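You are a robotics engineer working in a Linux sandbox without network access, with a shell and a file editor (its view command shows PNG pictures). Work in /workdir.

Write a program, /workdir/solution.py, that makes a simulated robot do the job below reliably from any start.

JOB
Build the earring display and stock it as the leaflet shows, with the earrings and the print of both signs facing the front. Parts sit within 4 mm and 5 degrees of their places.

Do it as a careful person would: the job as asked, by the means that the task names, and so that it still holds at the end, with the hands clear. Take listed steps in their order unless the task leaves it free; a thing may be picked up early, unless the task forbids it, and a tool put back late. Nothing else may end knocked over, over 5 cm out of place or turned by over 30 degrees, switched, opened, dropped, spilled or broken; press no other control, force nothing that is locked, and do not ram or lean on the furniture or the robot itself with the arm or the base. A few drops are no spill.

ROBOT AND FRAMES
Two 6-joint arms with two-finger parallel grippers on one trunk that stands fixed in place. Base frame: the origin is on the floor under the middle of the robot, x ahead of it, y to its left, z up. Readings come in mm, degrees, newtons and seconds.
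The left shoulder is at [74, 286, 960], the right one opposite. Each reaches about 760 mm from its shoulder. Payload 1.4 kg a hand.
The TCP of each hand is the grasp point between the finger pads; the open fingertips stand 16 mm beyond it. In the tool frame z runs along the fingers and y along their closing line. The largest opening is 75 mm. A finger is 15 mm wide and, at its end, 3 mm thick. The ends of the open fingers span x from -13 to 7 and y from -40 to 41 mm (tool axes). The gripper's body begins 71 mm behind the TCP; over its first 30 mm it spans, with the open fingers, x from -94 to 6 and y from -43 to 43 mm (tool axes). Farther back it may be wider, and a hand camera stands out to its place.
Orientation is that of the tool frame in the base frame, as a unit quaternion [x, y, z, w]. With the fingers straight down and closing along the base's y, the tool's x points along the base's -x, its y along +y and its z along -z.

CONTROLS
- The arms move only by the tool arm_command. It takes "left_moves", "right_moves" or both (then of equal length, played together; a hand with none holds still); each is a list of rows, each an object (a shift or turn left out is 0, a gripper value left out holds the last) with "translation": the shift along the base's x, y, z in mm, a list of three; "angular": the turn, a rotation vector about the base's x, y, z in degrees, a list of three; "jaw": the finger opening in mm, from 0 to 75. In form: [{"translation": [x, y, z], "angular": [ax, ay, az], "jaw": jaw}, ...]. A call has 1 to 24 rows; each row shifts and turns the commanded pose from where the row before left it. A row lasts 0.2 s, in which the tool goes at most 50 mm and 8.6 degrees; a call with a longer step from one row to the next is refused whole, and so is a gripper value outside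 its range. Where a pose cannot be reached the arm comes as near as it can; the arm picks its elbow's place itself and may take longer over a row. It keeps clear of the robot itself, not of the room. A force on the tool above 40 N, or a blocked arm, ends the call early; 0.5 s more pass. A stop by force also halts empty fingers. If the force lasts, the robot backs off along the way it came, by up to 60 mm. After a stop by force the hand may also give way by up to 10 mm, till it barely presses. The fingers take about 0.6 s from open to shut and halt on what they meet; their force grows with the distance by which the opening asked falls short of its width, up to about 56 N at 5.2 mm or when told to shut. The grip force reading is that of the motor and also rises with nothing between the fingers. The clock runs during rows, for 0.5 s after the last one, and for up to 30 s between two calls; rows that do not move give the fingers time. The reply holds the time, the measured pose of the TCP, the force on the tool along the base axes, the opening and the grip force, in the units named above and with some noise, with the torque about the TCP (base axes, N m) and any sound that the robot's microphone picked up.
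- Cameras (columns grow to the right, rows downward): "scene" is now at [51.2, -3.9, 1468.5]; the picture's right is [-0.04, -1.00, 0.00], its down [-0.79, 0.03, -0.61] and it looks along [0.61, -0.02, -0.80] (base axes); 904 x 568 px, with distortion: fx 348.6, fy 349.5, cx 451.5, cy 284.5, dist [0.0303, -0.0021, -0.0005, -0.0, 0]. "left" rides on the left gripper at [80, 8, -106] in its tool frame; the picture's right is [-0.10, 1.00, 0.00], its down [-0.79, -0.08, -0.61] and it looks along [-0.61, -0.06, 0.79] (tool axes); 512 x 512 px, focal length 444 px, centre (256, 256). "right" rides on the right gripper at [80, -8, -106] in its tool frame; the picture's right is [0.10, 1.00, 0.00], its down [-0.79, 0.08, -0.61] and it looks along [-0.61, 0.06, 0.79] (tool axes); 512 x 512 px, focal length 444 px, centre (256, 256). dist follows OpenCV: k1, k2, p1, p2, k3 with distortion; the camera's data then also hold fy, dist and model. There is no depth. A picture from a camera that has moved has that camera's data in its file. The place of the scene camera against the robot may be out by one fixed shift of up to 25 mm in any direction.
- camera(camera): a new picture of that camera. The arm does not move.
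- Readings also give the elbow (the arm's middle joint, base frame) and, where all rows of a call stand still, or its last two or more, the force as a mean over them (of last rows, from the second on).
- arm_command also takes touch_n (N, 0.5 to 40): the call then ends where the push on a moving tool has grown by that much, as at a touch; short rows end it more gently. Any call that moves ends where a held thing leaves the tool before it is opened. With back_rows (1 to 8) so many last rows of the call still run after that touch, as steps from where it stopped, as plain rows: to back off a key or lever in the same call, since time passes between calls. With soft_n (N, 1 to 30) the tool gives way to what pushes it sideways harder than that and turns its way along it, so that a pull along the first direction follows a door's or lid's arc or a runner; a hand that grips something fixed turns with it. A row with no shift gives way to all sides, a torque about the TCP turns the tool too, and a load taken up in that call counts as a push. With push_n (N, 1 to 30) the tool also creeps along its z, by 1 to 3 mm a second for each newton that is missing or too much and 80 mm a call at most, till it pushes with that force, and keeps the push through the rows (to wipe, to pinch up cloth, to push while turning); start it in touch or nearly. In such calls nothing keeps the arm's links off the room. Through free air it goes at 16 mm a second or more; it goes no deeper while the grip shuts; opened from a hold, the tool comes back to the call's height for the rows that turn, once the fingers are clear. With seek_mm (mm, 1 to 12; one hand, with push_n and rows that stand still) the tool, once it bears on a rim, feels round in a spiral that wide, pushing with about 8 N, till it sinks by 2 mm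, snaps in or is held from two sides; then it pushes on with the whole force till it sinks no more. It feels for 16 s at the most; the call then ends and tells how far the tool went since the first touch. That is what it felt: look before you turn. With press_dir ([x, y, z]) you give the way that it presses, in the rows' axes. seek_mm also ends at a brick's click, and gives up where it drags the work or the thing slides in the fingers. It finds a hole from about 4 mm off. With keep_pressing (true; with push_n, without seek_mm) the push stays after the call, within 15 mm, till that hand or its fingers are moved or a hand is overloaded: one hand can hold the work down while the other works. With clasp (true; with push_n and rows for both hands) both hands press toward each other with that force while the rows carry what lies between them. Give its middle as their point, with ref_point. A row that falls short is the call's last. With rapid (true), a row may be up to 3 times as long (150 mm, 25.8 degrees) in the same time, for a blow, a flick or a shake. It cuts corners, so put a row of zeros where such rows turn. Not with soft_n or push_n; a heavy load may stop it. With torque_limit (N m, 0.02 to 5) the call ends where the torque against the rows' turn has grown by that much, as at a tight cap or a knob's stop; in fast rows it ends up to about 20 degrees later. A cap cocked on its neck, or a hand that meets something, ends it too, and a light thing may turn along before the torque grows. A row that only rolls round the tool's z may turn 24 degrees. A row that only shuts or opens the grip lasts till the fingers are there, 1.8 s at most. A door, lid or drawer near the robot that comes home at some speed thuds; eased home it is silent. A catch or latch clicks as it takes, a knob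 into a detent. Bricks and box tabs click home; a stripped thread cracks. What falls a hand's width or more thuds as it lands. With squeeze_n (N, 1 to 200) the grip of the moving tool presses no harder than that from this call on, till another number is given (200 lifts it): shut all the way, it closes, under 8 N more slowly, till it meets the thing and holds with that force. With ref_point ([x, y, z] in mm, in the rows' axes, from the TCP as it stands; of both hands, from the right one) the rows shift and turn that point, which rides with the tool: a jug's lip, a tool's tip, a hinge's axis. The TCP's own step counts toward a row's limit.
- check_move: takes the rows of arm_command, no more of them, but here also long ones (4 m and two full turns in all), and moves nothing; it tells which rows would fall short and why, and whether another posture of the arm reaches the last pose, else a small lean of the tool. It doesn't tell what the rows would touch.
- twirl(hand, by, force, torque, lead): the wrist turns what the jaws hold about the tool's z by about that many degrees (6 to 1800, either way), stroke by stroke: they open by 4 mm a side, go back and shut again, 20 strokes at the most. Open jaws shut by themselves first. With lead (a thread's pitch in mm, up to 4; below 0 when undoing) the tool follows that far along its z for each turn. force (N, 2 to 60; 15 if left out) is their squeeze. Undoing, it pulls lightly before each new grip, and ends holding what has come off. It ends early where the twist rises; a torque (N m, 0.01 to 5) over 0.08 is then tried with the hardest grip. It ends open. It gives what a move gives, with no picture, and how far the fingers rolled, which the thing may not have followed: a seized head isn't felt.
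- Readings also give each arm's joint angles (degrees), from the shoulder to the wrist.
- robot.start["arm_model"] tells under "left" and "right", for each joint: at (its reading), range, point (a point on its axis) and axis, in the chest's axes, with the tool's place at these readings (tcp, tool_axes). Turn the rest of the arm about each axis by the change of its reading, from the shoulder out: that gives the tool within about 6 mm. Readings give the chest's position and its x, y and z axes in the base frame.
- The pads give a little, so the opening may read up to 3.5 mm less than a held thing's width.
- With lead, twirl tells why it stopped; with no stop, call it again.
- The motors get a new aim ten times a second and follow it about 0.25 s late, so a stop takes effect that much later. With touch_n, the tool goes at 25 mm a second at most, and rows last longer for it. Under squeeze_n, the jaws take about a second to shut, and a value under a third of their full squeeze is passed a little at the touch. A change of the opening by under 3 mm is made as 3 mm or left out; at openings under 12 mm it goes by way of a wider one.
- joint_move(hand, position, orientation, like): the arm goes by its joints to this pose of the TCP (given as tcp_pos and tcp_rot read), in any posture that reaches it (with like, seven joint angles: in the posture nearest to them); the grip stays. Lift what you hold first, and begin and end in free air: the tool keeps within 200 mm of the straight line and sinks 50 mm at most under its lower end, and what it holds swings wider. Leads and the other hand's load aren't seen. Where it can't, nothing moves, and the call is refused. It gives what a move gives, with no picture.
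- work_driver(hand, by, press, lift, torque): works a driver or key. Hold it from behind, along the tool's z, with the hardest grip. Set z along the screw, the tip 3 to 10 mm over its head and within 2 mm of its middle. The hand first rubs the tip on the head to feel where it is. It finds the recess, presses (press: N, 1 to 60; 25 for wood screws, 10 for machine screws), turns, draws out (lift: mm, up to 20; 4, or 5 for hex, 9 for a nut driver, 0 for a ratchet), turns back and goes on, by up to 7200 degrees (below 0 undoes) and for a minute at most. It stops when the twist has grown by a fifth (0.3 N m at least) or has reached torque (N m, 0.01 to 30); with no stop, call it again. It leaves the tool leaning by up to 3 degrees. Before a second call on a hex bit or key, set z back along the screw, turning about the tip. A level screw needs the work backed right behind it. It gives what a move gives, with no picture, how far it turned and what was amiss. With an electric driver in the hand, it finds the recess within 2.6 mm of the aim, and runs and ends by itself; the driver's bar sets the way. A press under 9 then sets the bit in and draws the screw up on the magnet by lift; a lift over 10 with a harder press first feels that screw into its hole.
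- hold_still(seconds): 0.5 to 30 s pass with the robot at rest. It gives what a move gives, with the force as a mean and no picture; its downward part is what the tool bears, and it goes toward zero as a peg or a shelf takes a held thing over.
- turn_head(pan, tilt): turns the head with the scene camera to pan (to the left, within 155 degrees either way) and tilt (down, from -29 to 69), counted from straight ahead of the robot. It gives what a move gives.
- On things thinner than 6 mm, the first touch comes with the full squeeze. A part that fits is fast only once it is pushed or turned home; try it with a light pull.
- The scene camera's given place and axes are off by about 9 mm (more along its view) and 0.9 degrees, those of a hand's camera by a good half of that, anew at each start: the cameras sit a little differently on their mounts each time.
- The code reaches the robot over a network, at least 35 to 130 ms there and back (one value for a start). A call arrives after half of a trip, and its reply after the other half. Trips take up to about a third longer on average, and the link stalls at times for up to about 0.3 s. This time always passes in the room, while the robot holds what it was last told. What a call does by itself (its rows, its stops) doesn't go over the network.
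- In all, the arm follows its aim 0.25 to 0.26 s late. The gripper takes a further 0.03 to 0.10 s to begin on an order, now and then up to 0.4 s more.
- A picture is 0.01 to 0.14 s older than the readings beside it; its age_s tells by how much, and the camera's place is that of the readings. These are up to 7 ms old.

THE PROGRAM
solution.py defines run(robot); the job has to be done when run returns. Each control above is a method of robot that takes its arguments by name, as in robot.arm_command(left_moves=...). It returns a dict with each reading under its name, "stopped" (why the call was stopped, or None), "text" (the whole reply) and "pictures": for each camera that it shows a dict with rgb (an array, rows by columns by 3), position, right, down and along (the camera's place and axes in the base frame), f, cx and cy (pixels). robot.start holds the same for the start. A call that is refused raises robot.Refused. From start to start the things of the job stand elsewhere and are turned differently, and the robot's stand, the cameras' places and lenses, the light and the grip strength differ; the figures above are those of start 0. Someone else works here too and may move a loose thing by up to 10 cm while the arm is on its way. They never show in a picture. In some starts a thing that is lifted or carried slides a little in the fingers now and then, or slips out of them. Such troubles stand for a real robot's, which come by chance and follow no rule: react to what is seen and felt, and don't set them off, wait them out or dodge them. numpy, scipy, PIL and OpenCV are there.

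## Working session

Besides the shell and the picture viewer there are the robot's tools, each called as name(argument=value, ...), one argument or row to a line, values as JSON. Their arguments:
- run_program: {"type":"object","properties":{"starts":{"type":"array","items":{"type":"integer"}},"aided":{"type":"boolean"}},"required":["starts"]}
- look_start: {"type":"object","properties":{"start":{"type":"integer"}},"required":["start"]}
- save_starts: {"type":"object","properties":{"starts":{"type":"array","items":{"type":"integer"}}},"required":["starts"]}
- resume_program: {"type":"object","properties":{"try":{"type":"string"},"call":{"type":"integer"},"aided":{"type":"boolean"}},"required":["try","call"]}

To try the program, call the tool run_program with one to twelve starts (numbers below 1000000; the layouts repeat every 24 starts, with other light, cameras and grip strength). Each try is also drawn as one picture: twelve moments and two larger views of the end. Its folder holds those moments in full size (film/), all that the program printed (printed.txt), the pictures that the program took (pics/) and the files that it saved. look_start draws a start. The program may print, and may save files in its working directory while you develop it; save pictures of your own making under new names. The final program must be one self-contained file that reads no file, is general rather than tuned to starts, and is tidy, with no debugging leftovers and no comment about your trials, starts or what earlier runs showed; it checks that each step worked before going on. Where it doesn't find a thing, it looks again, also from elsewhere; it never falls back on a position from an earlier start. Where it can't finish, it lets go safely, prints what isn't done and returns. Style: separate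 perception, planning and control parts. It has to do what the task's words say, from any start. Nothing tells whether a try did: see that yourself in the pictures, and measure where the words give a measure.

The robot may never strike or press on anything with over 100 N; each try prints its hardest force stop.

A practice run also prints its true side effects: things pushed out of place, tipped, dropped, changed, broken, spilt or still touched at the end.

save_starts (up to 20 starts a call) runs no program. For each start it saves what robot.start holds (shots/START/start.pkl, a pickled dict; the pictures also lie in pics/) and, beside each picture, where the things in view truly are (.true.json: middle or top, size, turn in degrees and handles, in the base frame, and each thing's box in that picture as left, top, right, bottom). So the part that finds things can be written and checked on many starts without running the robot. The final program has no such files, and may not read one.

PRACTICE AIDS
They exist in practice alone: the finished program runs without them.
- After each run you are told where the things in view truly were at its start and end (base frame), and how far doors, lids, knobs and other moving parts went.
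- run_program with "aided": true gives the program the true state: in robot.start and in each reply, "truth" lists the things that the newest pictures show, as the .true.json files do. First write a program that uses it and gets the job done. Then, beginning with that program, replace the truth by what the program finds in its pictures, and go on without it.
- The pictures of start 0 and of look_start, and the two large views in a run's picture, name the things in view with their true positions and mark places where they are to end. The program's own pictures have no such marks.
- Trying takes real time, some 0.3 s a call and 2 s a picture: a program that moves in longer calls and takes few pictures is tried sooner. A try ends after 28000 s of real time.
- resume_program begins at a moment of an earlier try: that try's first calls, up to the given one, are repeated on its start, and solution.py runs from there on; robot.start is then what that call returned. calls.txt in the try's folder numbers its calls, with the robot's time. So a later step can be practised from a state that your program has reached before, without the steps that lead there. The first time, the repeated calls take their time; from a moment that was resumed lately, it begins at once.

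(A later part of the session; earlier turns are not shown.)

View /tmp/s.png

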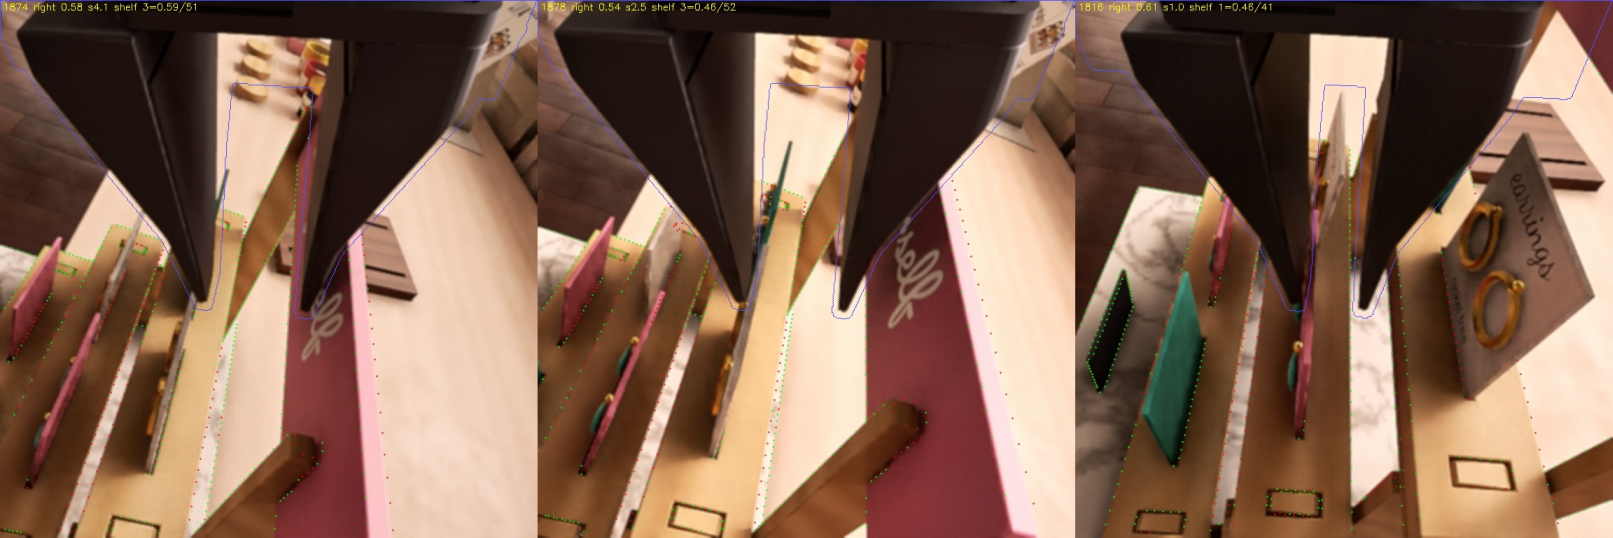

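```bash
cd /workdir/dev; wc -l src/*; cat src/h_skills.py
```

```text
   120 src/a_geometry.py
   314 src/b_models.py
   195 src/c_belief.py
   282 src/d_vision.py
   171 src/e_survey.py
   268 src/f_planning.py
   136 src/f_seats.py
   188 src/f_workplace.py
   195 src/g_control.py
   423 src/h_skills.py
   146 src/i_sliding.py
   197 src/j_job.py
  2635 total
# ======================================================================================
# Control: looking, picking and fitting
# ======================================================================================


class Hands:
    """The two arms at work: one handles a part while the other one's camera watches."""

    def __init__(self, rig):
        self.rig, self.belief, self.arms = rig, rig.belief, rig.arms
        self.fence, self.views, self.filled = None, [], []

    def space(self, hand, **options):
        return Space(self.belief, hand, self.fence, **options)

    def park(self, hand):
        arm = self.arms[hand]
        if travel(arm.joints, PARKED[hand]) > 40:
            arm.follow(route(self.space(hand), arm.joints, PARKED[hand], arm.opening))

    def go(self, hand, q, jaw=None):
        """Takes an arm to a posture, to stand there with a given opening; the other arm makes way if need be."""
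        arm = self.arms[hand]
        if jaw is not None and jaw < arm.jaw:
            self.back_out(hand)
            arm.set_jaw(jaw, squeeze=15)
        if self.space(hand).room_to_other_arm(q[None], arm.opening)[0] < 25:
            self.park(OTHER[hand])
        try:
            path = route(self.space(hand), arm.joints, q, arm.opening)
        except NoWay:
            self.park(OTHER[hand])
            path = route(self.space(hand), arm.joints, q, arm.opening)
        arm.follow(path)
        if jaw not in (None, arm.jaw):
            arm.set_jaw(jaw)

    def look(self, cameras, *subjects, plausible=lambda belief: True):
        """Corrects the belief by a picture from each camera, if they show the subjects about where they are expected."""
        names = list(dict.fromkeys(name for subject in subjects for name in steady_family(self.belief, subject)))
        self.views = views = [self.rig.view(hand) for hand in cameras]
        fit = best_fit(self.belief, views, names, [*cameras, *subjects], plausible)
        good = fit.share() > .35 and all(fit.share(name) > .25 for name in subjects if fit.expected.get(name, 0) > 10)
        self.note(views, fit, subjects, good)
        if good:
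            self.belief.adopt(fit.belief)
        return good

    def note(self, *args):
        pass

    def close_on(self, name, hand, grip):
        """Brings the open jaws round a thing, guided by the hand's camera, and shuts them."""
        arm, belief = self.arms[hand], self.belief
        jaw = thickness_of(name) + choose_play(self.space(hand, ignore=[name], alone=True), thickness_of(name), belief.world(name) @ grip)
        self.go(hand, arm.posture_for(belief.world(name) @ grip @ shift(z=-STAND_OFF)), jaw)
        for _ in range(3):
            belief.loosen(belief.family(name)[0], lying(2, .8))
            for stand_off in (STAND_OFF - 8, 0):
                if belief.parent[name] in SHELVES:
                    self.lean_of(hand, name)
                if not self.look([hand], name):
                    raise Setback(f'the {name} is not where it was')
                tool = belief.world(name) @ grip @ shift(z=-stand_off)
                arm.glide(tool)
                if gap(tool, belief.world(hand))[2] > -9:
                    arm.settle(tool, tool @ shift(z=8), np.array([1.5, 1.2, 1.2, 1, 1, 1]), 3)
            self.look([hand], name)
            self.say('close', jaw, gap(grip, belief.relative(hand, name)))
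            if gap(grip, belief.relative(hand, name))[2] > -4 and self.grips(hand, name):
                return
            self.withdraw(hand, jaw)
        raise Setback(f'the fingers do not get round the {name}')

    def grips(self, hand, name):
        """Shuts the jaws and tells whether the thing is between them."""
        self.arms[hand].set_jaw(0)
        return max(.5, thickness_of(name) - 2.5) < self.arms[hand].opening < thickness_of(name) + 1.5

    def pick(self, name, hand, grip, lift=LIFT):
        arm, belief = self.arms[hand], self.belief
        self.close_on(name, hand, grip)
        self.take_in_hand(name, hand)
        arm.relax()
        if lift:
            arm.glide(shift(z=lift) @ belief.world(hand), 5, free=False)
        if not self.look([hand], name):
            raise Setback(f'the {name} is not in the hand')
        self.say('held', arm.opening, gap(grip, belief.relative(hand, name)))

    def take_in_hand(self, name, hand):
        """The closing pads have centred the thing and turned it parallel to themselves."""
        belief = self.belief
        across = X if kind_of(name) == 'side' else Y
        local = belief.relative(name, hand)
        normal = local[:3, :3] @ across
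        local = turn(np.cross(normal, Y) * np.sign(normal[1]), 1 / RAD) @ local
        local = shift(y=-local[1, 3]) @ local
        belief.put(name, hand, local, np.zeros(6))
        belief.loosen(name, np.r_[1.2 - 1.05 * across, .2 + across], inverse(local)[:3, 3])

    def watch(self, hand, seat, tools):
        """Brings the other hand's camera to where it tells most about the part over its seat."""
        watcher, postures = self.arms[OTHER[hand]], self.arms[hand].posture_for(np.array(tools))
        names = [seat.name] + steady_family(self.belief, 'base')
        later = self.belief.copy()
        later.opening[watcher.hand] = WIDE_OPEN
        later.set_joints(hand, later.as_read(hand, postures[-1]))
        later.strain(hand, later.world(seat.name)[:3, 3])
        unsettle_display(later, self.filled, 1.5)
        later = foresee(later, hand, postures[-1], names)[0]
        space = Space(later, watcher.hand, self.fence)
        for q in postures[:-1]:
            space.avoid_other_arm(q)
        for q in ranked_views(space, seat.frame(later)[:3, 3] + Z * seat.depth, names, seat.concern)[:4]:
            with contextlib.suppress(NoWay):
                watcher.follow(route(self.space(watcher.hand), watcher.joints, q, watcher.opening))
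                return watcher.jaw == WIDE_OPEN or watcher.set_jaw(WIDE_OPEN)
        raise Setback(f'no view of the place for the {seat.name}')

    def let_go(self, name, hand, parent):
        self.arms[hand].relax()
        self.belief.hand_over(name, parent)
        self.withdraw(hand, thickness_of(name) + JAW_PLAY)

    def withdraw(self, hand, jaw):
        arm = self.arms[hand]
        if jaw != arm.jaw:
            arm.set_jaw(jaw)
        arm.glide(way_out(self.space(hand), self.belief.world(hand), jaw), free=False)

    def check_hold(self, hand):
        """Forgets the place of a part that is no longer between the fingers."""
        for name in self.belief.riders(hand):
            if not self.grips(hand, name):
                print(f'The {name} has slipped out of the hand.')
                self.say('LOST', name, self.belief.world(name)[:3, 3])
                del self.belief.parent[name]
                if kind_of(name) != 'shelf':
                    raise Setback(f'the {name} is lost')

    def back_out(self, hand):
        """Takes a hand clear of whatever it is near; empty jaws open first."""
        arm, belief = self.arms[hand], self.belief
        for _ in range(2):
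            if self.space(hand, alone=True).clearance(arm.joints[None], 0)[0] > 9:
                return
            if belief.riders(hand):
                return arm.glide(shift(z=35) @ belief.world(hand), 4, free=False)
            self.withdraw(hand, arm.jaw)

    def lay_down(self, name, hand, spot):
        """Puts the held thing flat on the table."""
        arm, belief = self.arms[hand], self.belief

        def tool(height):
            return shift(z=height) @ belief.on_table(spot) @ inverse(belief.local[name])

        self.go(hand, arm.posture_for(tool(30)))
        arm.glide(tool(8))
        arm.bear([tool(height) for height in (6, 4, 2, 0, 0, 0)], -np.outer((0, 0, 0, 1, 2, 2), Z), belief.world(name)[:3, 3])
        self.let_go(name, hand, 'table')
        belief.put(name, 'table', flat(belief.spot(name)), lying(4, 2))
        self.look([hand], name)

    def visit(self, hand, target, names, concern, belief=None, **distances):
        """Takes a hand's camera to a telling view of things."""
        space = Space(belief or self.belief, hand, self.fence, alone=True)
        for q in ranked_views(space, target, names, concern, **distances)[:4]:
            with contextlib.suppress(NoWay):
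                return self.go(hand, q)
        raise Setback(f'no view of the {names[0]} is in reach')

    def lean_of(self, hand, card):
        """Takes a picture of a card on the display and tells how it leans."""
        if not self.look([hand], self.belief.parent[card]):
            raise Setback(f'the {self.belief.parent[card]} is not where it was')
        lean = card_lean(self.belief, self.views, card)
        self.say('      lean', card, lean, self.truth(card))
        return lean


def steady_family(belief, name):
    """A thing's family without the other cards on the display, which may lean any way."""
    return [other for other in belief.family(name) if other == name or belief.parent[other] not in SHELVES]


def unsettle_display(belief, filled, sway):
    """Allows for the play of the parts in the filled seats, and for the frame swaying sideways by so many degrees."""
    together = {}
    for name in ['base'] + belief.riders('base'):
        belief.loosen(name, SHIFTINESS[kind_of(name)])
        if kind_of(name) == 'side':
            together[name] = np.r_[0, 0, 0, Y * sway]
            belief.loosen(name, together[name] / 3)
        elif kind_of(name) in ('shelf', 'header'):
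            together[name] = np.r_[X * sway * RAD * belief.local[name][2, 3], 0, 0, 0]
    belief.loosen_together(together)
    for seat in filled:
        if seat.kind != 'card':
            seat.stages()[-1].bind(belief)


PRESS = 2.5
LEAN_LIMIT = .085


class Fitting:
    """Feels a held part into its seat, one end after the other, under the eyes of both hands' cameras."""

    def __init__(self, hands, hand, seat):
        self.hands, self.belief, self.hand, self.arm, self.seat = hands, hands.belief, hand, hands.arms[hand], seat
        self.force = np.zeros(3)

    def tool_for(self, part):
        return self.seat.placed(self.belief, part) @ inverse(self.belief.local[self.seat.name])

    def miss(self, end):
        return self.seat.miss(self.belief, end)

    def caught(self, end):
        return self.seat.caught(self.belief, end)

    def seated(self):
        return max(self.miss(end)[2] for end in (-1, 1)) < 2.5

    def inspect(self, tag='', sway=1.5):
        seat, belief = self.seat, self.belief
        unsettle_display(belief, self.hands.filled, sway if seat.bridges or seat.kind == 'card' else 0)
        belief.allow_slip(seat.name, 1 if self.force.any() else .2)
        seen = self.hands.look(HANDS, seat.name, *seat.holders, plausible=seat.possible)
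        self.hands.say('   ', tag, self.miss(seat.end), self.miss(-seat.end), gap(np.eye(4), seat.part(belief))[3:], 'lean', np.array(
            [gap(np.eye(4), belief.local[n])[4] for n in belief.riders('base') if kind_of(n) == 'side']))
        if not seen:
            raise Setback(f'the {seat.name} is not seen over its place')

    def steer(self, tag, end, *stages):
        """Takes the part through stages of (rows, pose, force at one end), all in the seat's axes, and looks."""
        seat, belief = self.seat, self.belief
        part, parts, forces = seat.part(belief), [], []
        for rows, next_part, next_force in stages:
            parts += list(between(part, next_part, rows))
            forces += list(np.linspace(self.force, next_force, rows + 1)[1:])
            part, self.force = next_part, next_force
        point = carry(belief.world(seat.name) @ seat.axes, seat.tip(end))
        self.arm.bear([self.tool_for(part) for part in parts], forces @ seat.frame(belief)[:3, :3].T, point)
        self.inspect(tag)

    def run(self):
        seat, hands = self.seat, self.hands
        if not seat.holds(self.belief):
            hands.go(self.hand, self.arm.posture_for(self.tool_for(seat.approach(25))))
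        hands.watch(self.hand, seat, [self.tool_for(part) for part in (seat.approach(25), np.eye(4), seat.approach(0))])
        self.belief.allow_slip(seat.name, 3)
        self.inspect('high', .3)
        for self.seat in seat.stages():
            self.enter()
        if seat.bridges:
            self.straighten()
        hands.let_go(seat.name, self.hand, seat.parent)
        self.verify()
        hands.filled.append(seat)

    def enter(self):
        seat = self.seat
        first, second = seat.end, -seat.end
        for attempt in range(4):
            if not self.caught(first):
                self.catch(first, lambda place: seat.slanted(first, place, place[1], place[2] + seat.rise, seat.roll))
            if seat.bridges and not self.caught(second):
                self.catch(second, lambda place: seat.slanted(second, place, 0, seat.depth / 2 - 1, seat.roll))
            elif not self.caught(second):
                self.level()
            if seat.holds(self.belief) and not self.seated():
                self.press_home(3 + attempt)
            if self.seated():
                return
        raise Setback(f'the {seat.name} does not go home')

    def verify(self):
        """Looks at the part once the hand has let go of it."""
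        seat, belief, hands = self.seat, self.belief, self.hands
        if seat.kind == 'shelf':
            belief.local[seat.name] = belief.local[seat.name] @ turn(X, -seat.tilt(belief)[0])
        for _ in range(2):
            belief.loosen(seat.name, [.5, .5, 1, 1, 1, .3])
            unsettle_display(belief, hands.filled, 1.5)
            if seat.kind == 'card' and hands.look(HANDS, seat.parent) and card_lean(belief, hands.views, seat.name) is not None:
                return hands.say('    DONE', hands.truth(seat.name))
            seen = hands.look(HANDS, seat.name, plausible=seat.possible)
            hands.say('    DONE', self.miss(seat.end), self.miss(-seat.end), gap(np.eye(4), seat.part(belief))[3:], frame_lean(belief), hands.truth(seat.name))
            if seen and max(self.miss(end)[2] for end in (-1, 1)) < 3.5 and (seat.kind != 'header' or abs(frame_lean(belief)) < 1.1):
                return
        raise Setback(f'the {seat.name} does not sit right')

    def catch(self, end, pose_at):
        """Sets one end down by its place and sweeps it across until it drops in."""
        seat, feels = self.seat, self.seat.feels
        sway = min(LEAN_LIMIT * (seat.ends[0][1][2] + seat.depth), 11) * X * feels
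        for attempt in range(5):
            def at(place, height):
                return pose_at(seat.home(self.belief, end) + place + Z * (seat.depth + height))

            landing = seat.landing(seat.end)
            if attempt:
                self.arm.glide(self.tool_for(at(self.miss(end) * (1, 1, 0), seat.hover)), 3, free=False)
            self.force = 0 * Z
            self.arm.glide(self.tool_for(at(landing, seat.hover)), 4, free=end == seat.end)
            self.inspect('hover')
            self.steer('land', end, (3, at(landing, 0), 0 * Z), (3, at(landing, -1), -PRESS * Z))
            for effort in (2, 3, 3.5):
                miss = self.miss(end)
                if self.caught(end) or np.abs(miss * feels).max() > 6:
                    break
                way, goal = -np.sign(miss) * feels, miss * (1 - feels) * X * (not seat.bridges)
                self.steer('sweep', end, (7, at(goal + way * (1 + sway), -1), effort * way / length(way) - PRESS * Z),
                           (4, at(goal, -1), -PRESS * Z))
            if self.caught(end):
                return
        raise Setback(f'the {seat.name} does not catch')

    def level(self):
        """With one corner in the slot: sinks it, slides it to the slot's end and lowers the other corner."""
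        seat, end = self.seat, self.seat.end

        def at(x, z, share):
            return seat.slanted(end, np.array([x * end, 0, z]), 0, z + share * max(seat.rise, seat.depth + 4))

        self.steer('sink', end, (3, at(-6, 3, .9), Y - Z), (3, at(-5, 1, 1), -Y - Z), (2, at(-4, 1, 1), -Z))
        along, height = 2.5 * end * X, self.miss(end)[2].clip(0, 3) + 1.5
        self.steer('level', end, (4, at(1.5, height, 1), along), (3, at(1.5, height, .75), along),
                   (3, at(1.5, 1, .5), along - Z + .7 * Y), (3, at(1, 0, .2), .7 * along - Z - .7 * Y), (2, at(0, 0, 0), -2 * Z))

    def press_home(self, force):
        """With both ends caught: lowers the part level, shaking it a little."""
        height = self.seat.part(self.belief)[2, 3]
        self.steer('press', 0, (3, shift(z=height * .8), 0 * Z), (3, shift(z=height * .3), X + Y - force / 2 * Z),
                   (3, shift(), -X - Y - force * Z), (2, shift(), -force * Z))

    def straighten(self):
        """Brings the display's frame upright by the part in the hand."""
        seat = self.seat
        for _ in range(4):
            off = frame_lean(self.belief) * RAD * (seat.frame(self.belief)[2, 3] - self.belief.world('base')[2, 3])
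            if abs(frame_lean(self.belief)) < (.7 if seat.kind == 'header' else 1.2) or abs(off) < 2 and seat.kind == 'shelf':
                return
            self.steer('upright', 0, (4, shift(x=-off) @ seat.part(self.belief), 0 * Z))


LEAN_ALLOWED, LEAN_PAST = 4.1, 2.7


class Righting:
    """Stands a leaning card up with the inside of a finger, slowly and with no touch on the display.

    A card leans as far as its foot lets it.  Pushed a little past upright, the foot slides to
    the middle of the slot, and from there the card can lean only a little either way.
    """

    def __init__(self, hands, card, hand, fork):
        self.hands, self.belief, self.card, self.hand, self.fork = hands, hands.belief, card, hand, fork
        self.arm, self.slant = hands.arms[hand], FORK_DEPTH * abs(fork[2, 1])

    def place(self):
        return self.belief.world(self.belief.parent[self.card]) @ upright(self.belief, self.card)

    def lean(self):
        return self.hands.lean_of(self.hand, self.card)

    def offset(self):
        """How far behind the upright card's top the middle between the fingers lies."""
        top = SHAPES['card'].size[2] - FORK_DEPTH / 2
        return carry(inverse(self.place()) @ self.belief.world(self.hand) @ inverse(self.fork), top * Z)[1]

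    def lean_left(self, way):
        """How far a finger still lets the card lean to its side; at the top, a millimetre makes a degree."""
        return (self.arm.opening - self.slant - thickness_of(self.card)) / 2 - way * self.offset()

    def come_to(self, tool):
        self.arm.glide(tool, 4)
        self.arm.settle(tool, tool @ shift(z=TIP), np.array([4, 1.5, 2, 3, 3, 2]), 4)
        self.arm.relax()

    def creep_to(self, offset):
        for _ in range(2):
            if abs(offset - self.offset()) > .6:
                self.arm.creep((offset - self.offset()) * self.place()[:3, 1])
        self.hands.say('      open')

    def straddle(self):
        self.hands.go(self.hand, self.arm.posture_for(shift(z=STAND_OFF) @ self.place() @ self.fork), FORK_OPEN)
        unsettle_display(self.belief, self.hands.filled, .5)
        for height in (FORK_DEPTH + 5, 0):
            self.lean()
            self.come_to(shift(z=height) @ self.place() @ self.fork)
        self.creep_to(-2 * np.sign(self.lean() or 0))
        self.arm.set_jaw(FORK_NARROW + self.slant, squeeze=5)

    def run(self):
        self.straddle()
        for _ in range(5):
            lean = self.lean()
            if lean is not None and abs(lean) < LEAN_ALLOWED:
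                break
            self.push(lean or CARD_LEAN)
            self.creep_to(0)
        self.arm.set_jaw(FORK_OPEN, squeeze=5)
        self.arm.glide(shift(z=STAND_OFF) @ self.belief.world(self.hand), 4)

    def push(self, lean):
        """Pushes the card's top past upright."""
        way, to_go = np.sign(lean), abs(lean) + LEAN_PAST
        for _ in range(12):
            self.arm.creep(way * np.clip(.7 * to_go, .6, 3.5) * self.place()[:3, 1])
            lean = self.lean()
            self.hands.say('      pushed', self.lean_left(way))
            to_go = (self.lean_left(way) if lean is None else way * lean) + LEAN_PAST
            if to_go < .5 or self.lean_left(way) < -4.5:
                return


def frame_lean(belief):
    return np.mean([gap(np.eye(4), belief.local[name])[4] for name in SIDES if belief.parent[name] == 'base'])
```

```bash
cd /workdir/dev; cat src/j_job.py
```

```text
# ======================================================================================
# The job
# ======================================================================================

HEAD_TURNS = ((0, 54), (-14, 48), (16, 58))
AWKWARD = 12.


class Job:
    """The leaflet's steps in their order.  After a setback the hands draw back and the table is surveyed anew."""

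    def __init__(self, robot):
        self.rig = Rig(robot)
        self.belief, self.hands = self.rig.belief, Hands(self.rig)
        self.sliding = Sliding(self.hands)
        self.picture = self.bench = self.rest_home = self.workplace = None
        self.seats, self.drawn = [], False

    def run(self):
        self.rig.park_both()
        self.survey()
        for hand in HANDS:
            self.attempt(self.calibrate, hand)
        self.mark_out()
        self.rest_home = self.belief.spot('card rest')
        colours = self.picture.card_colours()
        self.attempt(self.place_base, seats_in_order(self.belief, colours), tries=7)
        self.seats = seats_in_order(self.belief, colours)
        for seat in self.seats:
            self.attempt(self.install, seat)
        self.attempt(self.return_rest)
        self.attempt(self.tidy_cards, tries=2)

    def attempt(self, step, *subjects, tries=4):
        for left in reversed(range(tries)):
            try:
                return step(*subjects)
            except Setback as setback:
                print(f'Setback: {setback}.')
                if not left:
                    raise
                self.recover()

    def recover(self):
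        for hand in HANDS:
            self.hands.check_hold(hand)
            if self.rig.arms[hand].jaw == 0 and not self.belief.riders(hand):
                self.rig.arms[hand].set_jaw(self.rig.arms[hand].opening + JAW_PLAY)
            self.hands.back_out(hand)
        for hand in HANDS:
            self.hands.park(hand)
        self.survey()

    def survey(self):
        for pan, tilt in HEAD_TURNS:
            self.picture = Survey(self.belief, self.rig.scene(pan, tilt))
            missing = self.picture.locate()
            if not missing:
                return self.bench or self.mark_out()
        raise Setback(f'not found: {", ".join(missing)}')

    def mark_out(self):
        self.bench = self.picture.bench()
        self.hands.fence = self.bench.fence

    def calibrate(self, hand):
        """Learns where a hand's camera sits from its fingers, and the arm's errors from the things on the table."""
        hands, belief, arm = self.hands, self.belief, self.rig.arms[hand]
        hands.visit(hand, belief.world('base')[:3, 3], ['base'], lambda later: later.sensitivity(hand, 'base'), near=300)
        for jaw in (25, 50, WIDE_OPEN):
            arm.set_jaw(jaw)
            view = self.rig.view(hand)
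            belief.adopt(Fit(belief, lambda guess: dots_of_fingers(guess, view)).belief)
        if not hands.look([hand], *LOOSE_THINGS):
            raise Setback(f'the {hand} camera does not find the base')
        hands.say('calibrated', hand, belief.offset[hand], gap(MOUNT[hand], belief.local[hand + ' camera']))
        hands.park(hand)

    def place_base(self, seats):
        """Step 1: the base comes to where both arms reach all its seats, facing the front."""
        belief = self.belief
        for hand in HANDS:
            for name in belief.riders(hand):
                self.hands.lay_down(name, hand, self.parking[name])
        path = slide_path(belief, self.bench, choose_workplace(belief, self.bench, seats))
        self.hands.say('WORKPLACE', path[0], path[-1], len(path))
        for name in SHELVES:
            if in_the_way(belief, name, belief.spot(name), path) > 0:
                self.set_aside(name, path)
        self.sliding.move_base(path)
        self.workplace = belief.spot('base')

    def set_aside(self, name, path, suits=lambda belief: True):
        """Lays a shelf down elsewhere."""
        hands, belief = self.hands, self.belief
        for spot in parking_spots(belief, self.bench, name, path):
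            for spot in (spot, spot + (0, 0, 180)):
                cost, hand, grip = choose_grip(belief, hands.fence, name, [belief.on_table(spot)])
                if np.isfinite(cost) and suits(belief.moved(name, spot)):
                    hands.say('PARK', name, belief.spot(name), spot, hand, cost)
                    self.parking = {name: spot}
                    hands.pick(name, hand, grip)
                    return hands.lay_down(name, hand, spot)
        raise Setback(f'no place to put the {name} aside')

    def grip_cost(self, belief, seat):
        """The cost of the best grip for a seat; a shelf is taken to lie whichever way round suits better."""
        cost = seat.best_grip(belief, self.bench.fence)[0]
        if seat.kind == 'shelf':
            belief.swap_ends(seat.name)
            other = seat.best_grip(belief, self.bench.fence)[0]
            if other < cost:
                return other
            belief.swap_ends(seat.name)
        return cost

    def install(self, seat):
        """Fetches a part, unless it is in a hand already, and puts it in its seat."""
        hands, belief = self.hands, self.belief
        if belief.parent[seat.name] not in HANDS:
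            if not belief.riders('base') and length(stride(belief.spot('base'), self.workplace)) > 20:
                self.place_base(self.seats)
            self.bring_within_reach(seat)
            cost, hand, grip = seat.best_grip(belief, hands.fence)
            if not np.isfinite(cost):
                raise Setback(f'no grip on the {seat.name} is in reach')
            hands.say('INSTALL', seat.name, hand, cost, seat.end, grip[:3, 3], grip[:3, 2])
            hands.pick(seat.name, hand, grip, 0 if seat.holds(belief) else LIFT)
        Fitting(hands, belief.parent[seat.name], seat).run()

    def bring_within_reach(self, seat):
        """Where no one grip suits both a part's place and its seat, the part is moved on the way."""
        belief = self.belief
        awkward = self.grip_cost(belief, seat) > AWKWARD
        if belief.parent[seat.name] == 'card rest' and not self.drawn and (awkward or seat.name == handle_of_rest(belief)):
            spot = choose_drawn_spot(belief, self.bench, self.seats[-1])
            if length(stride(belief.spot('card rest'), spot)) > 10:
                self.sliding.draw_rest(spot)
            self.drawn, awkward = True, self.grip_cost(belief, seat) > AWKWARD
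        if awkward and seat.kind == 'shelf':
            self.set_aside(seat.name, belief.spot('base')[None], lambda later: self.grip_cost(later, seat) < AWKWARD)
            self.grip_cost(belief, seat)
        elif awkward and seat.kind == 'card' and seat is not self.seats[-4] and belief.parent[seat.name] == 'card rest':
            self.hands.say('STAGE')
            self.install(slot_seat(seat.name, self.seats[-4].parent, CARD_X, 0, 11))

    def return_rest(self):
        for _ in range(4):
            back = carry(inverse(flat(self.belief.spot('card rest'))), np.r_[self.rest_home[:2], 0])[1]
            if back < 20:
                return
            self.sliding.push_rest(spot_of(self.belief.world('card rest') @ shift(y=back)))
        raise Setback('the card rest does not go back')

    def leaning_cards(self):
        """Looks over the cards on the display and names those that do not clearly stand upright."""
        hands, belief, leans = self.hands, self.belief, dict.fromkeys(CARDS)
        for hand in HANDS:
            unclear = [card for card in CARDS if leans[card] is None]
            if unclear:
                unsettle_display(belief, hands.filled, .5)
                later = belief.copy()
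                for card in unclear:
                    later.loosen(card, (0, 0, 0, 4, 0, 0))
                hands.visit(hand, np.mean([belief.world(card)[:3, 3] for card in unclear], axis=0) + 30 * Z,
                            steady_family(belief, 'base') + unclear,
                            lambda guess: np.array([guess.sensitivity(card, guess.parent[card])[3] for card in unclear]),
                            belief=later, near=200)
                if hands.look([hand], 'base'):
                    leans.update({card: card_lean(belief, hands.views, card) for card in unclear})
        hands.say('LEANS', [lean and round(float(lean), 1) for lean in leans.values()], [hands.truth(card)[-2:] for card in CARDS])
        return [card for card in CARDS if leans[card] is None or abs(leans[card]) > LEAN_ALLOWED]

    def stand_up(self, card):
        cost, hand, fork = choose_fork(self.belief, self.bench.fence, card)
        self.hands.say('STAND', card, hand, cost, fork[:3, 3], fork[:3, 2])
        if np.isfinite(cost):
            Righting(self.hands, card, hand, fork).run()

    def tidy_cards(self):
        """The cards have play in their slots, and any touch on the display may tip them; so they are stood up last."""
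        for _ in range(5):
            cards = sorted(self.leaning_cards(), key=lambda card: -self.belief.world(card)[2, 3])
            if not cards:
                return
            for card in cards:
                self.stand_up(card)
        raise Setback('some cards keep leaning')


def run(robot):
    job = Job(robot)
    try:
        job.run()
    except Setback as setback:
        print(f'The display is not finished: {setback}.')
    job.recover()
```

```bash
cd /workdir/dev; cat src/g_control.py; cat rec.py; cat build.py
```

```text
# ======================================================================================
# Control: the arms
# ======================================================================================

JOINT_STIFFNESS = np.array([80, 80, 80, 20, 10, 10.]) * 1000 * RAD
FRICTION_LEAD = np.array([.3, .75, .55, .45, .3, .35])
WEIGHT_LEAD = np.array([0, -.25, .1, .05, 0, 0])


def friction_scale(hand, q):
    """The shoulder's friction grows with the weight that it bears."""
    return np.array([1, .33 + 1.55 * max(sag(hand, q)[1], .1), 1, 1, 1, 1])


class Arm:
    """One soft arm.  Each joint trails its aim by a dead band, which is learnt and led."""

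    def __init__(self, rig, hand):
        self.rig, self.hand, self.belief = rig, hand, rig.belief
        self.command, self.sure = rig.tool_reading[hand], True
        self.lead = {way: WEIGHT_LEAD + way * FRICTION_LEAD for way in (1, -1)}
        self.way, self.turning_point = np.zeros(6), self.belief.read[hand]
        self.jaw = WIDE_OPEN

    @property
    def joints(self):
        return self.belief.true_joints(self.hand)

    @property
    def frame(self):
        """The tool's pose by the joint model alone; goals for the tool are given in these terms."""
        return tool_pose(self.hand, self.joints)

    @property
    def opening(self):
        return self.belief.opening[self.hand]

    def posture_for(self, tool):
        return joints_for(self.hand, tool @ inverse(self.belief.local[self.hand]))

    def aims(self, postures, lead):
        """Motor aims that bring the joints through these true postures."""
        middle, half = (self.lead[1] + self.lead[-1]) / 2, (self.lead[1] - self.lead[-1]) / 2
        aims = []
        for wanted in self.belief.as_read(self.hand, np.array(postures)):
            turned = np.abs(wanted - self.turning_point) > .08
            self.way = np.where(turned, np.sign(wanted - self.turning_point), self.way)
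            self.turning_point = np.where(turned, wanted - .07 * self.way, self.turning_point)
            aims.append(wanted + (middle + self.way * lead * (half + BACKLASH)) * friction_scale(self.hand, wanted))
        return np.array(aims)

    def rows(self, aims):
        rows = []
        for aim in aims:
            target = tool_pose(self.hand, within_limits(self.hand, aim, JOINT_LOW - (1, 1, 4, 1, 1, 1), JOINT_HIGH + 1))
            way = target[:3, 3] - self.command[:3, 3]
            angle = Rotation.from_matrix(target[:3, :3] @ self.command[:3, :3].T).as_rotvec(degrees=True)
            parts = int(max(length(way) / 49, length(angle) / 8.5)) + 1
            rows += [{'translation': (way / parts).tolist(), 'angular': (angle / parts).tolist()}] * parts
            self.command = target
        return rows

    def move(self, postures, free=True):
        before = self.belief.read[self.hand]
        self.rig.run({self.hand: self.rows(self.aims(postures, 1))})
        if free and self.sure:
            self.learn_lead(before)
        elif free:
            q = self.belief.read[self.hand]
            lead = np.where(self.way > 0, self.lead[1], self.lead[-1]) * friction_scale(self.hand, q)
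            self.command, self.sure = tool_pose(self.hand, q + lead), True

    def bear(self, tools, loads, point):
        """Moves through tool poses in touch with something, exerting loads (force, torque) at a point of the tool."""
        postures = self.posture_for(np.array(tools))
        points = carry(np.array(tools) @ inverse(self.belief.world(self.hand)), point[None])[:, 0]
        torques = [leverage(self.hand, q, at)[:, :len(load)] @ load for q, at, load in zip(postures, points, loads)]
        aims, pull = self.aims(postures, 1), torques / JOINT_STIFFNESS
        for _ in range(5):
            pull[room_to_body(self.hand, aims + pull, self.opening) < 8] *= .8
        self.rig.run({self.hand: self.rows(aims + pull)})
        self.belief.strain(self.hand, points[-1])

    def learn_lead(self, before):
        q = self.belief.read[self.hand]
        trail = (joints_for(self.hand, self.command) - q) / friction_scale(self.hand, q)
        for way in (1, -1):
            surprise = np.clip(trail - self.lead[way], -.8, .8)
            telling = (self.way == way) & ((way * (q - before) > .15) | (way * surprise > 0))
            self.lead[way] = self.lead[way] + .6 * surprise * telling
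            self.lead[-way] = self.lead[-way] + .25 * surprise * telling * (way * (q - before) > .15)
        middle = (self.lead[1] + self.lead[-1]) / 2
        half = np.clip((self.lead[1] - self.lead[-1]) / 2, .1, 2 * FRICTION_LEAD)
        self.lead = {1: middle + half, -1: middle - half}

    def follow(self, path, pace=38.):
        """Goes through the postures of a route, easing into each."""
        postures, q = [], self.joints
        for goal in path:
            places = tool_pose(self.hand, np.linspace(q, goal, 9))
            steps = [gap(a, b) for a, b in zip(places, places[1:])]
            count = int(8 * max(max(length(s[:3]) / pace, length(s[3:]) / (pace / 5.4)) for s in steps)) + 1
            share = np.r_[.4, np.ones(count - 1), .45, .15].cumsum()
            postures += [q + (goal - q) * s for s in share / share[-1]]
            q = goal
        self.move(postures)

    def glide(self, tool, pace=6., **how):
        """Moves the tool in a straight line."""
        here = self.belief.world(self.hand)
        change = gap(here, tool)
        steps = int(max(length(change[:3]) / pace, length(change[3:]) / (pace / 3))) + 1
        self.move(self.posture_for(between(here, tool, steps)), **how)

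    def settle(self, tool, point, allowed, tries=6):
        """Closes in on a tool pose until the error at a point is within what is allowed, in that point's axes."""
        for attempt in range(tries + 1):
            now = self.belief.world(self.hand)
            held = inverse(tool) @ point
            error = gap(now @ held, point) / allowed
            if np.abs(error).max() < 1 or attempt == tries:
                return np.abs(error).max()
            J = transfer(self.belief.local[self.hand] @ held) @ jacobian(self.hand, self.joints) / np.c_[allowed]
            wanted = error - np.clip(error, -.3, .3) * (np.abs(error) < .6)
            step = np.linalg.solve(J.T @ J + np.eye(6) * .6, J.T @ wanted)
            self.turning_point = self.belief.read[self.hand]
            self.move([self.joints + step])

    def creep(self, way):
        """Moves the fingertips slowly to the side by the roll joint alone, which has the shortest lever and jerks least."""
        lever = leverage(self.hand, self.joints, carry(self.frame, TIP * Z))[5, :3] @ way * RAD
        shares = np.linspace(0, 1, int(length(way) / .6) + 3)[1:]
        self.rig.run({self.hand: self.rows(joints_for(self.hand, self.command) + np.outer(shares, np.eye(6)[5]) * (way @ way) / lever)})
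        self.turning_point = self.belief.read[self.hand]

    def relax(self):
        """Takes the motors' pull off whatever the hand touches."""
        self.rig.run({self.hand: self.rows(self.aims([self.joints], 0))})
        self.way, self.turning_point = np.zeros(6), self.belief.read[self.hand]

    def set_jaw(self, jaw, squeeze=200):
        self.jaw = jaw
        self.rig.run({self.hand: [{'jaw': float(jaw)}]}, squeeze_n=squeeze)

    def start_over(self, sure):
        """A stop sets the command to the reading.  After rows that fell short, that is only a first guess."""
        self.command, self.sure = self.rig.tool_reading[self.hand], sure
        self.way, self.turning_point = np.zeros(6), self.belief.read[self.hand]


class Rig:
    """The link to the robot: sends rows, takes in readings and pictures."""

    def __init__(self, robot):
        self.robot, self.belief = robot, Belief()
        self.tool_reading, self.force, self.grip_force = {}, {}, {}
        self.take(robot.start)
        self.arms = {hand: Arm(self, hand) for hand in HANDS}

    def take(self, reply):
        for hand in HANDS:
            angles, sign = reply[f'{hand}_joint angles'], SIGN[hand]
            q = np.array([-sign * angles[0], angles[1], angles[3], angles[4], sign * (angles[5] - 90), -sign * angles[6]])
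            T = pose(reply[f'{hand}_tcp_pos'], Rotation.from_quat(reply[f'{hand}_tcp_rot']).as_matrix())
            # The tool's place is read more finely than the joints.
            q = q + np.linalg.pinv(jacobian(hand, q)[:3], 1e-2) @ gap(tool_pose(hand, q), T)[:3]
            self.belief.set_joints(hand, q)
            self.belief.opening[hand] = reply[f'{hand}_opening']
            self.tool_reading[hand], self.force[hand] = T, np.array(reply[f'{hand}_force'])
            self.grip_force[hand] = reply[f'{hand}_gripper_force']

    def run(self, rows, **options):
        count = max(map(len, rows.values()))
        rows = {hand: some + [{}] * (count - len(some)) for hand, some in rows.items()}
        for first in range(0, count, 24):
            reply = self.robot.arm_command(**{f'{hand}_moves': some[first:first + 24] for hand, some in rows.items()},
                                           **options)
            self.take(reply)
            if reply['stopped'] or 'out of reach' in reply['text']:
                for hand in rows:
                    self.arms[hand].start_over(sure=bool(reply['stopped']))
                why = reply['stopped'] or 'a pose is out of reach'
                raise (Blocked if 'blocked' in why else Slipped if 'left the tool' in why else Setback)(why)

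    def park_both(self):
        """Takes the arms from where they start, high over the table, out of the scene camera's view."""
        for hand in HANDS:
            self.arms[hand].follow([PARKED[hand]])

    def scene(self, pan, tilt):
        self.robot.turn_head(pan=pan, tilt=tilt)
        return self.robot.camera(camera='scene')['pictures']['scene']

    def view(self, hand):
        return View(self.belief, hand, self.robot.camera(camera=hand)['pictures'][hand]['rgb'])
import base64,zlib
class Recorder:
    def __init__(s,robot,n=0): s.r=robot; s.start=robot.start; s.Refused=robot.Refused; s.log=[]; s.n=n; s.truth=robot.start.get('truth'); s.t=robot.start.get('time',0)
    def __getattr__(s,name):
        def call(**kw):
            r=getattr(s.r,name)(**kw); s.n+=1; s.t=r.get('time',s.t)
            if r.get('truth') is not None: s.truth=r['truth']
            for c,p in r.get('pictures',{}).items(): cv2.imwrite('raw%04d_%s.png'%(s.n,c),np.ascontiguousarray(p['rgb'][:,:,::-1]))
            s.log.append((s.n,name,kw,{k:({c:{a:b for a,b in p.items() if a!='rgb'} for c,p in v.items()} if k=='pictures' else v) for k,v in r.items()})); return r
        return call
    def save(s): pickle.dump(s.log,open('log.pkl','wb'))
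def true_of(rob,kind): return [(t['centre'],t['yaw'],t['tilt']) for k,t in truth_list(rob.truth) if k==kind]
def fmt(a): return ' '.join(('%.2f'%x if isinstance(x,float) else np.array2string(x,precision=1,separator=',').replace(' ','') if isinstance(x,np.ndarray) else str(x)) for x in a)
_LOG=open('say.txt','w'); _print=print
def _log(*a): _print(*a,file=_LOG,flush=True)
def print(*a): _log(*a); _print(*a)
def _say(self,*a): _log(self.rig.robot.n,fmt(a))
def _note(self,views,fit,subjects,good):
    n=self.rig.robot.n; t='%.2f s%.1f %s %s'%(fit.share(),fit.surprise,' '.join('%s=%.2f/%d'%(k,fit.share(k),fit.expected.get(k,0)) for k in subjects),'' if good else 'BAD')
    (not good) and _log(n,'  look',t); cv2.imwrite('fit%04d.jpg'%n,np.hstack([draw_fit(v,[fit],1.5,'%d %s %s'%(n,v.camera,t)) for v in views])[:,:,::-1]); pickle.dump(dict(self.belief.__dict__,cov=self.belief.cov.astype(np.float32)),open('b%04d.pkl'%n,'wb')); pickle.dump((subjects,list(fit.expected),fit.share(),len(views)),open('n%04d.pkl'%n,'wb'))
Hands.say=_say; Hands.note=_note
def _truth(self,name):
    rob=self.rig.robot; c=[t for k,t in truth_list(rob.truth or []) if k==kind_of(name)]
    if not c: return '-'
    p=carry(self.belief.world(name),shape_of(name).middle); t=min(c,key=lambda t:length(p-t['centre']))
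    return 'T%s/%d/%d'%(str([int(v) for v in t['centre']]).replace(' ',''),t['yaw'],t['tilt']) if length(p-t['centre'])<30 else '-'
Hands.truth=_truth
def _snote(self,name,best,spots): _log('   search',name,'%.2f'%best.share() if best else None,best.belief.spot(name).round() if best else '')
Survey.note=_snote
_run=run
def run(robot):
    robot=Recorder(robot)
    try: _run(robot)
    finally: robot.save(); _log('end t=%.0f'%robot.t)
import sys,glob,os,base64,zlib
d=os.path.dirname(os.path.abspath(__file__))
s='\n\n'.join(open(f).read() for f in sorted(glob.glob(d+'/src/*.py')))
open(d+'/lib.py','w').write(s+'\n\n'+open(d+'/dv.py').read())
def part(f): return 'RESUME=%r\n'%base64.b64encode(zlib.compress(open(f,'rb').read())) if f.endswith('.pkl') else open(d+'/'+f).read()
if len(sys.argv)>1: open(d+'/../solution.py','w').write('\n\n'.join([s]+[part(f) for f in sys.argv[1:] if f!='final']))
```

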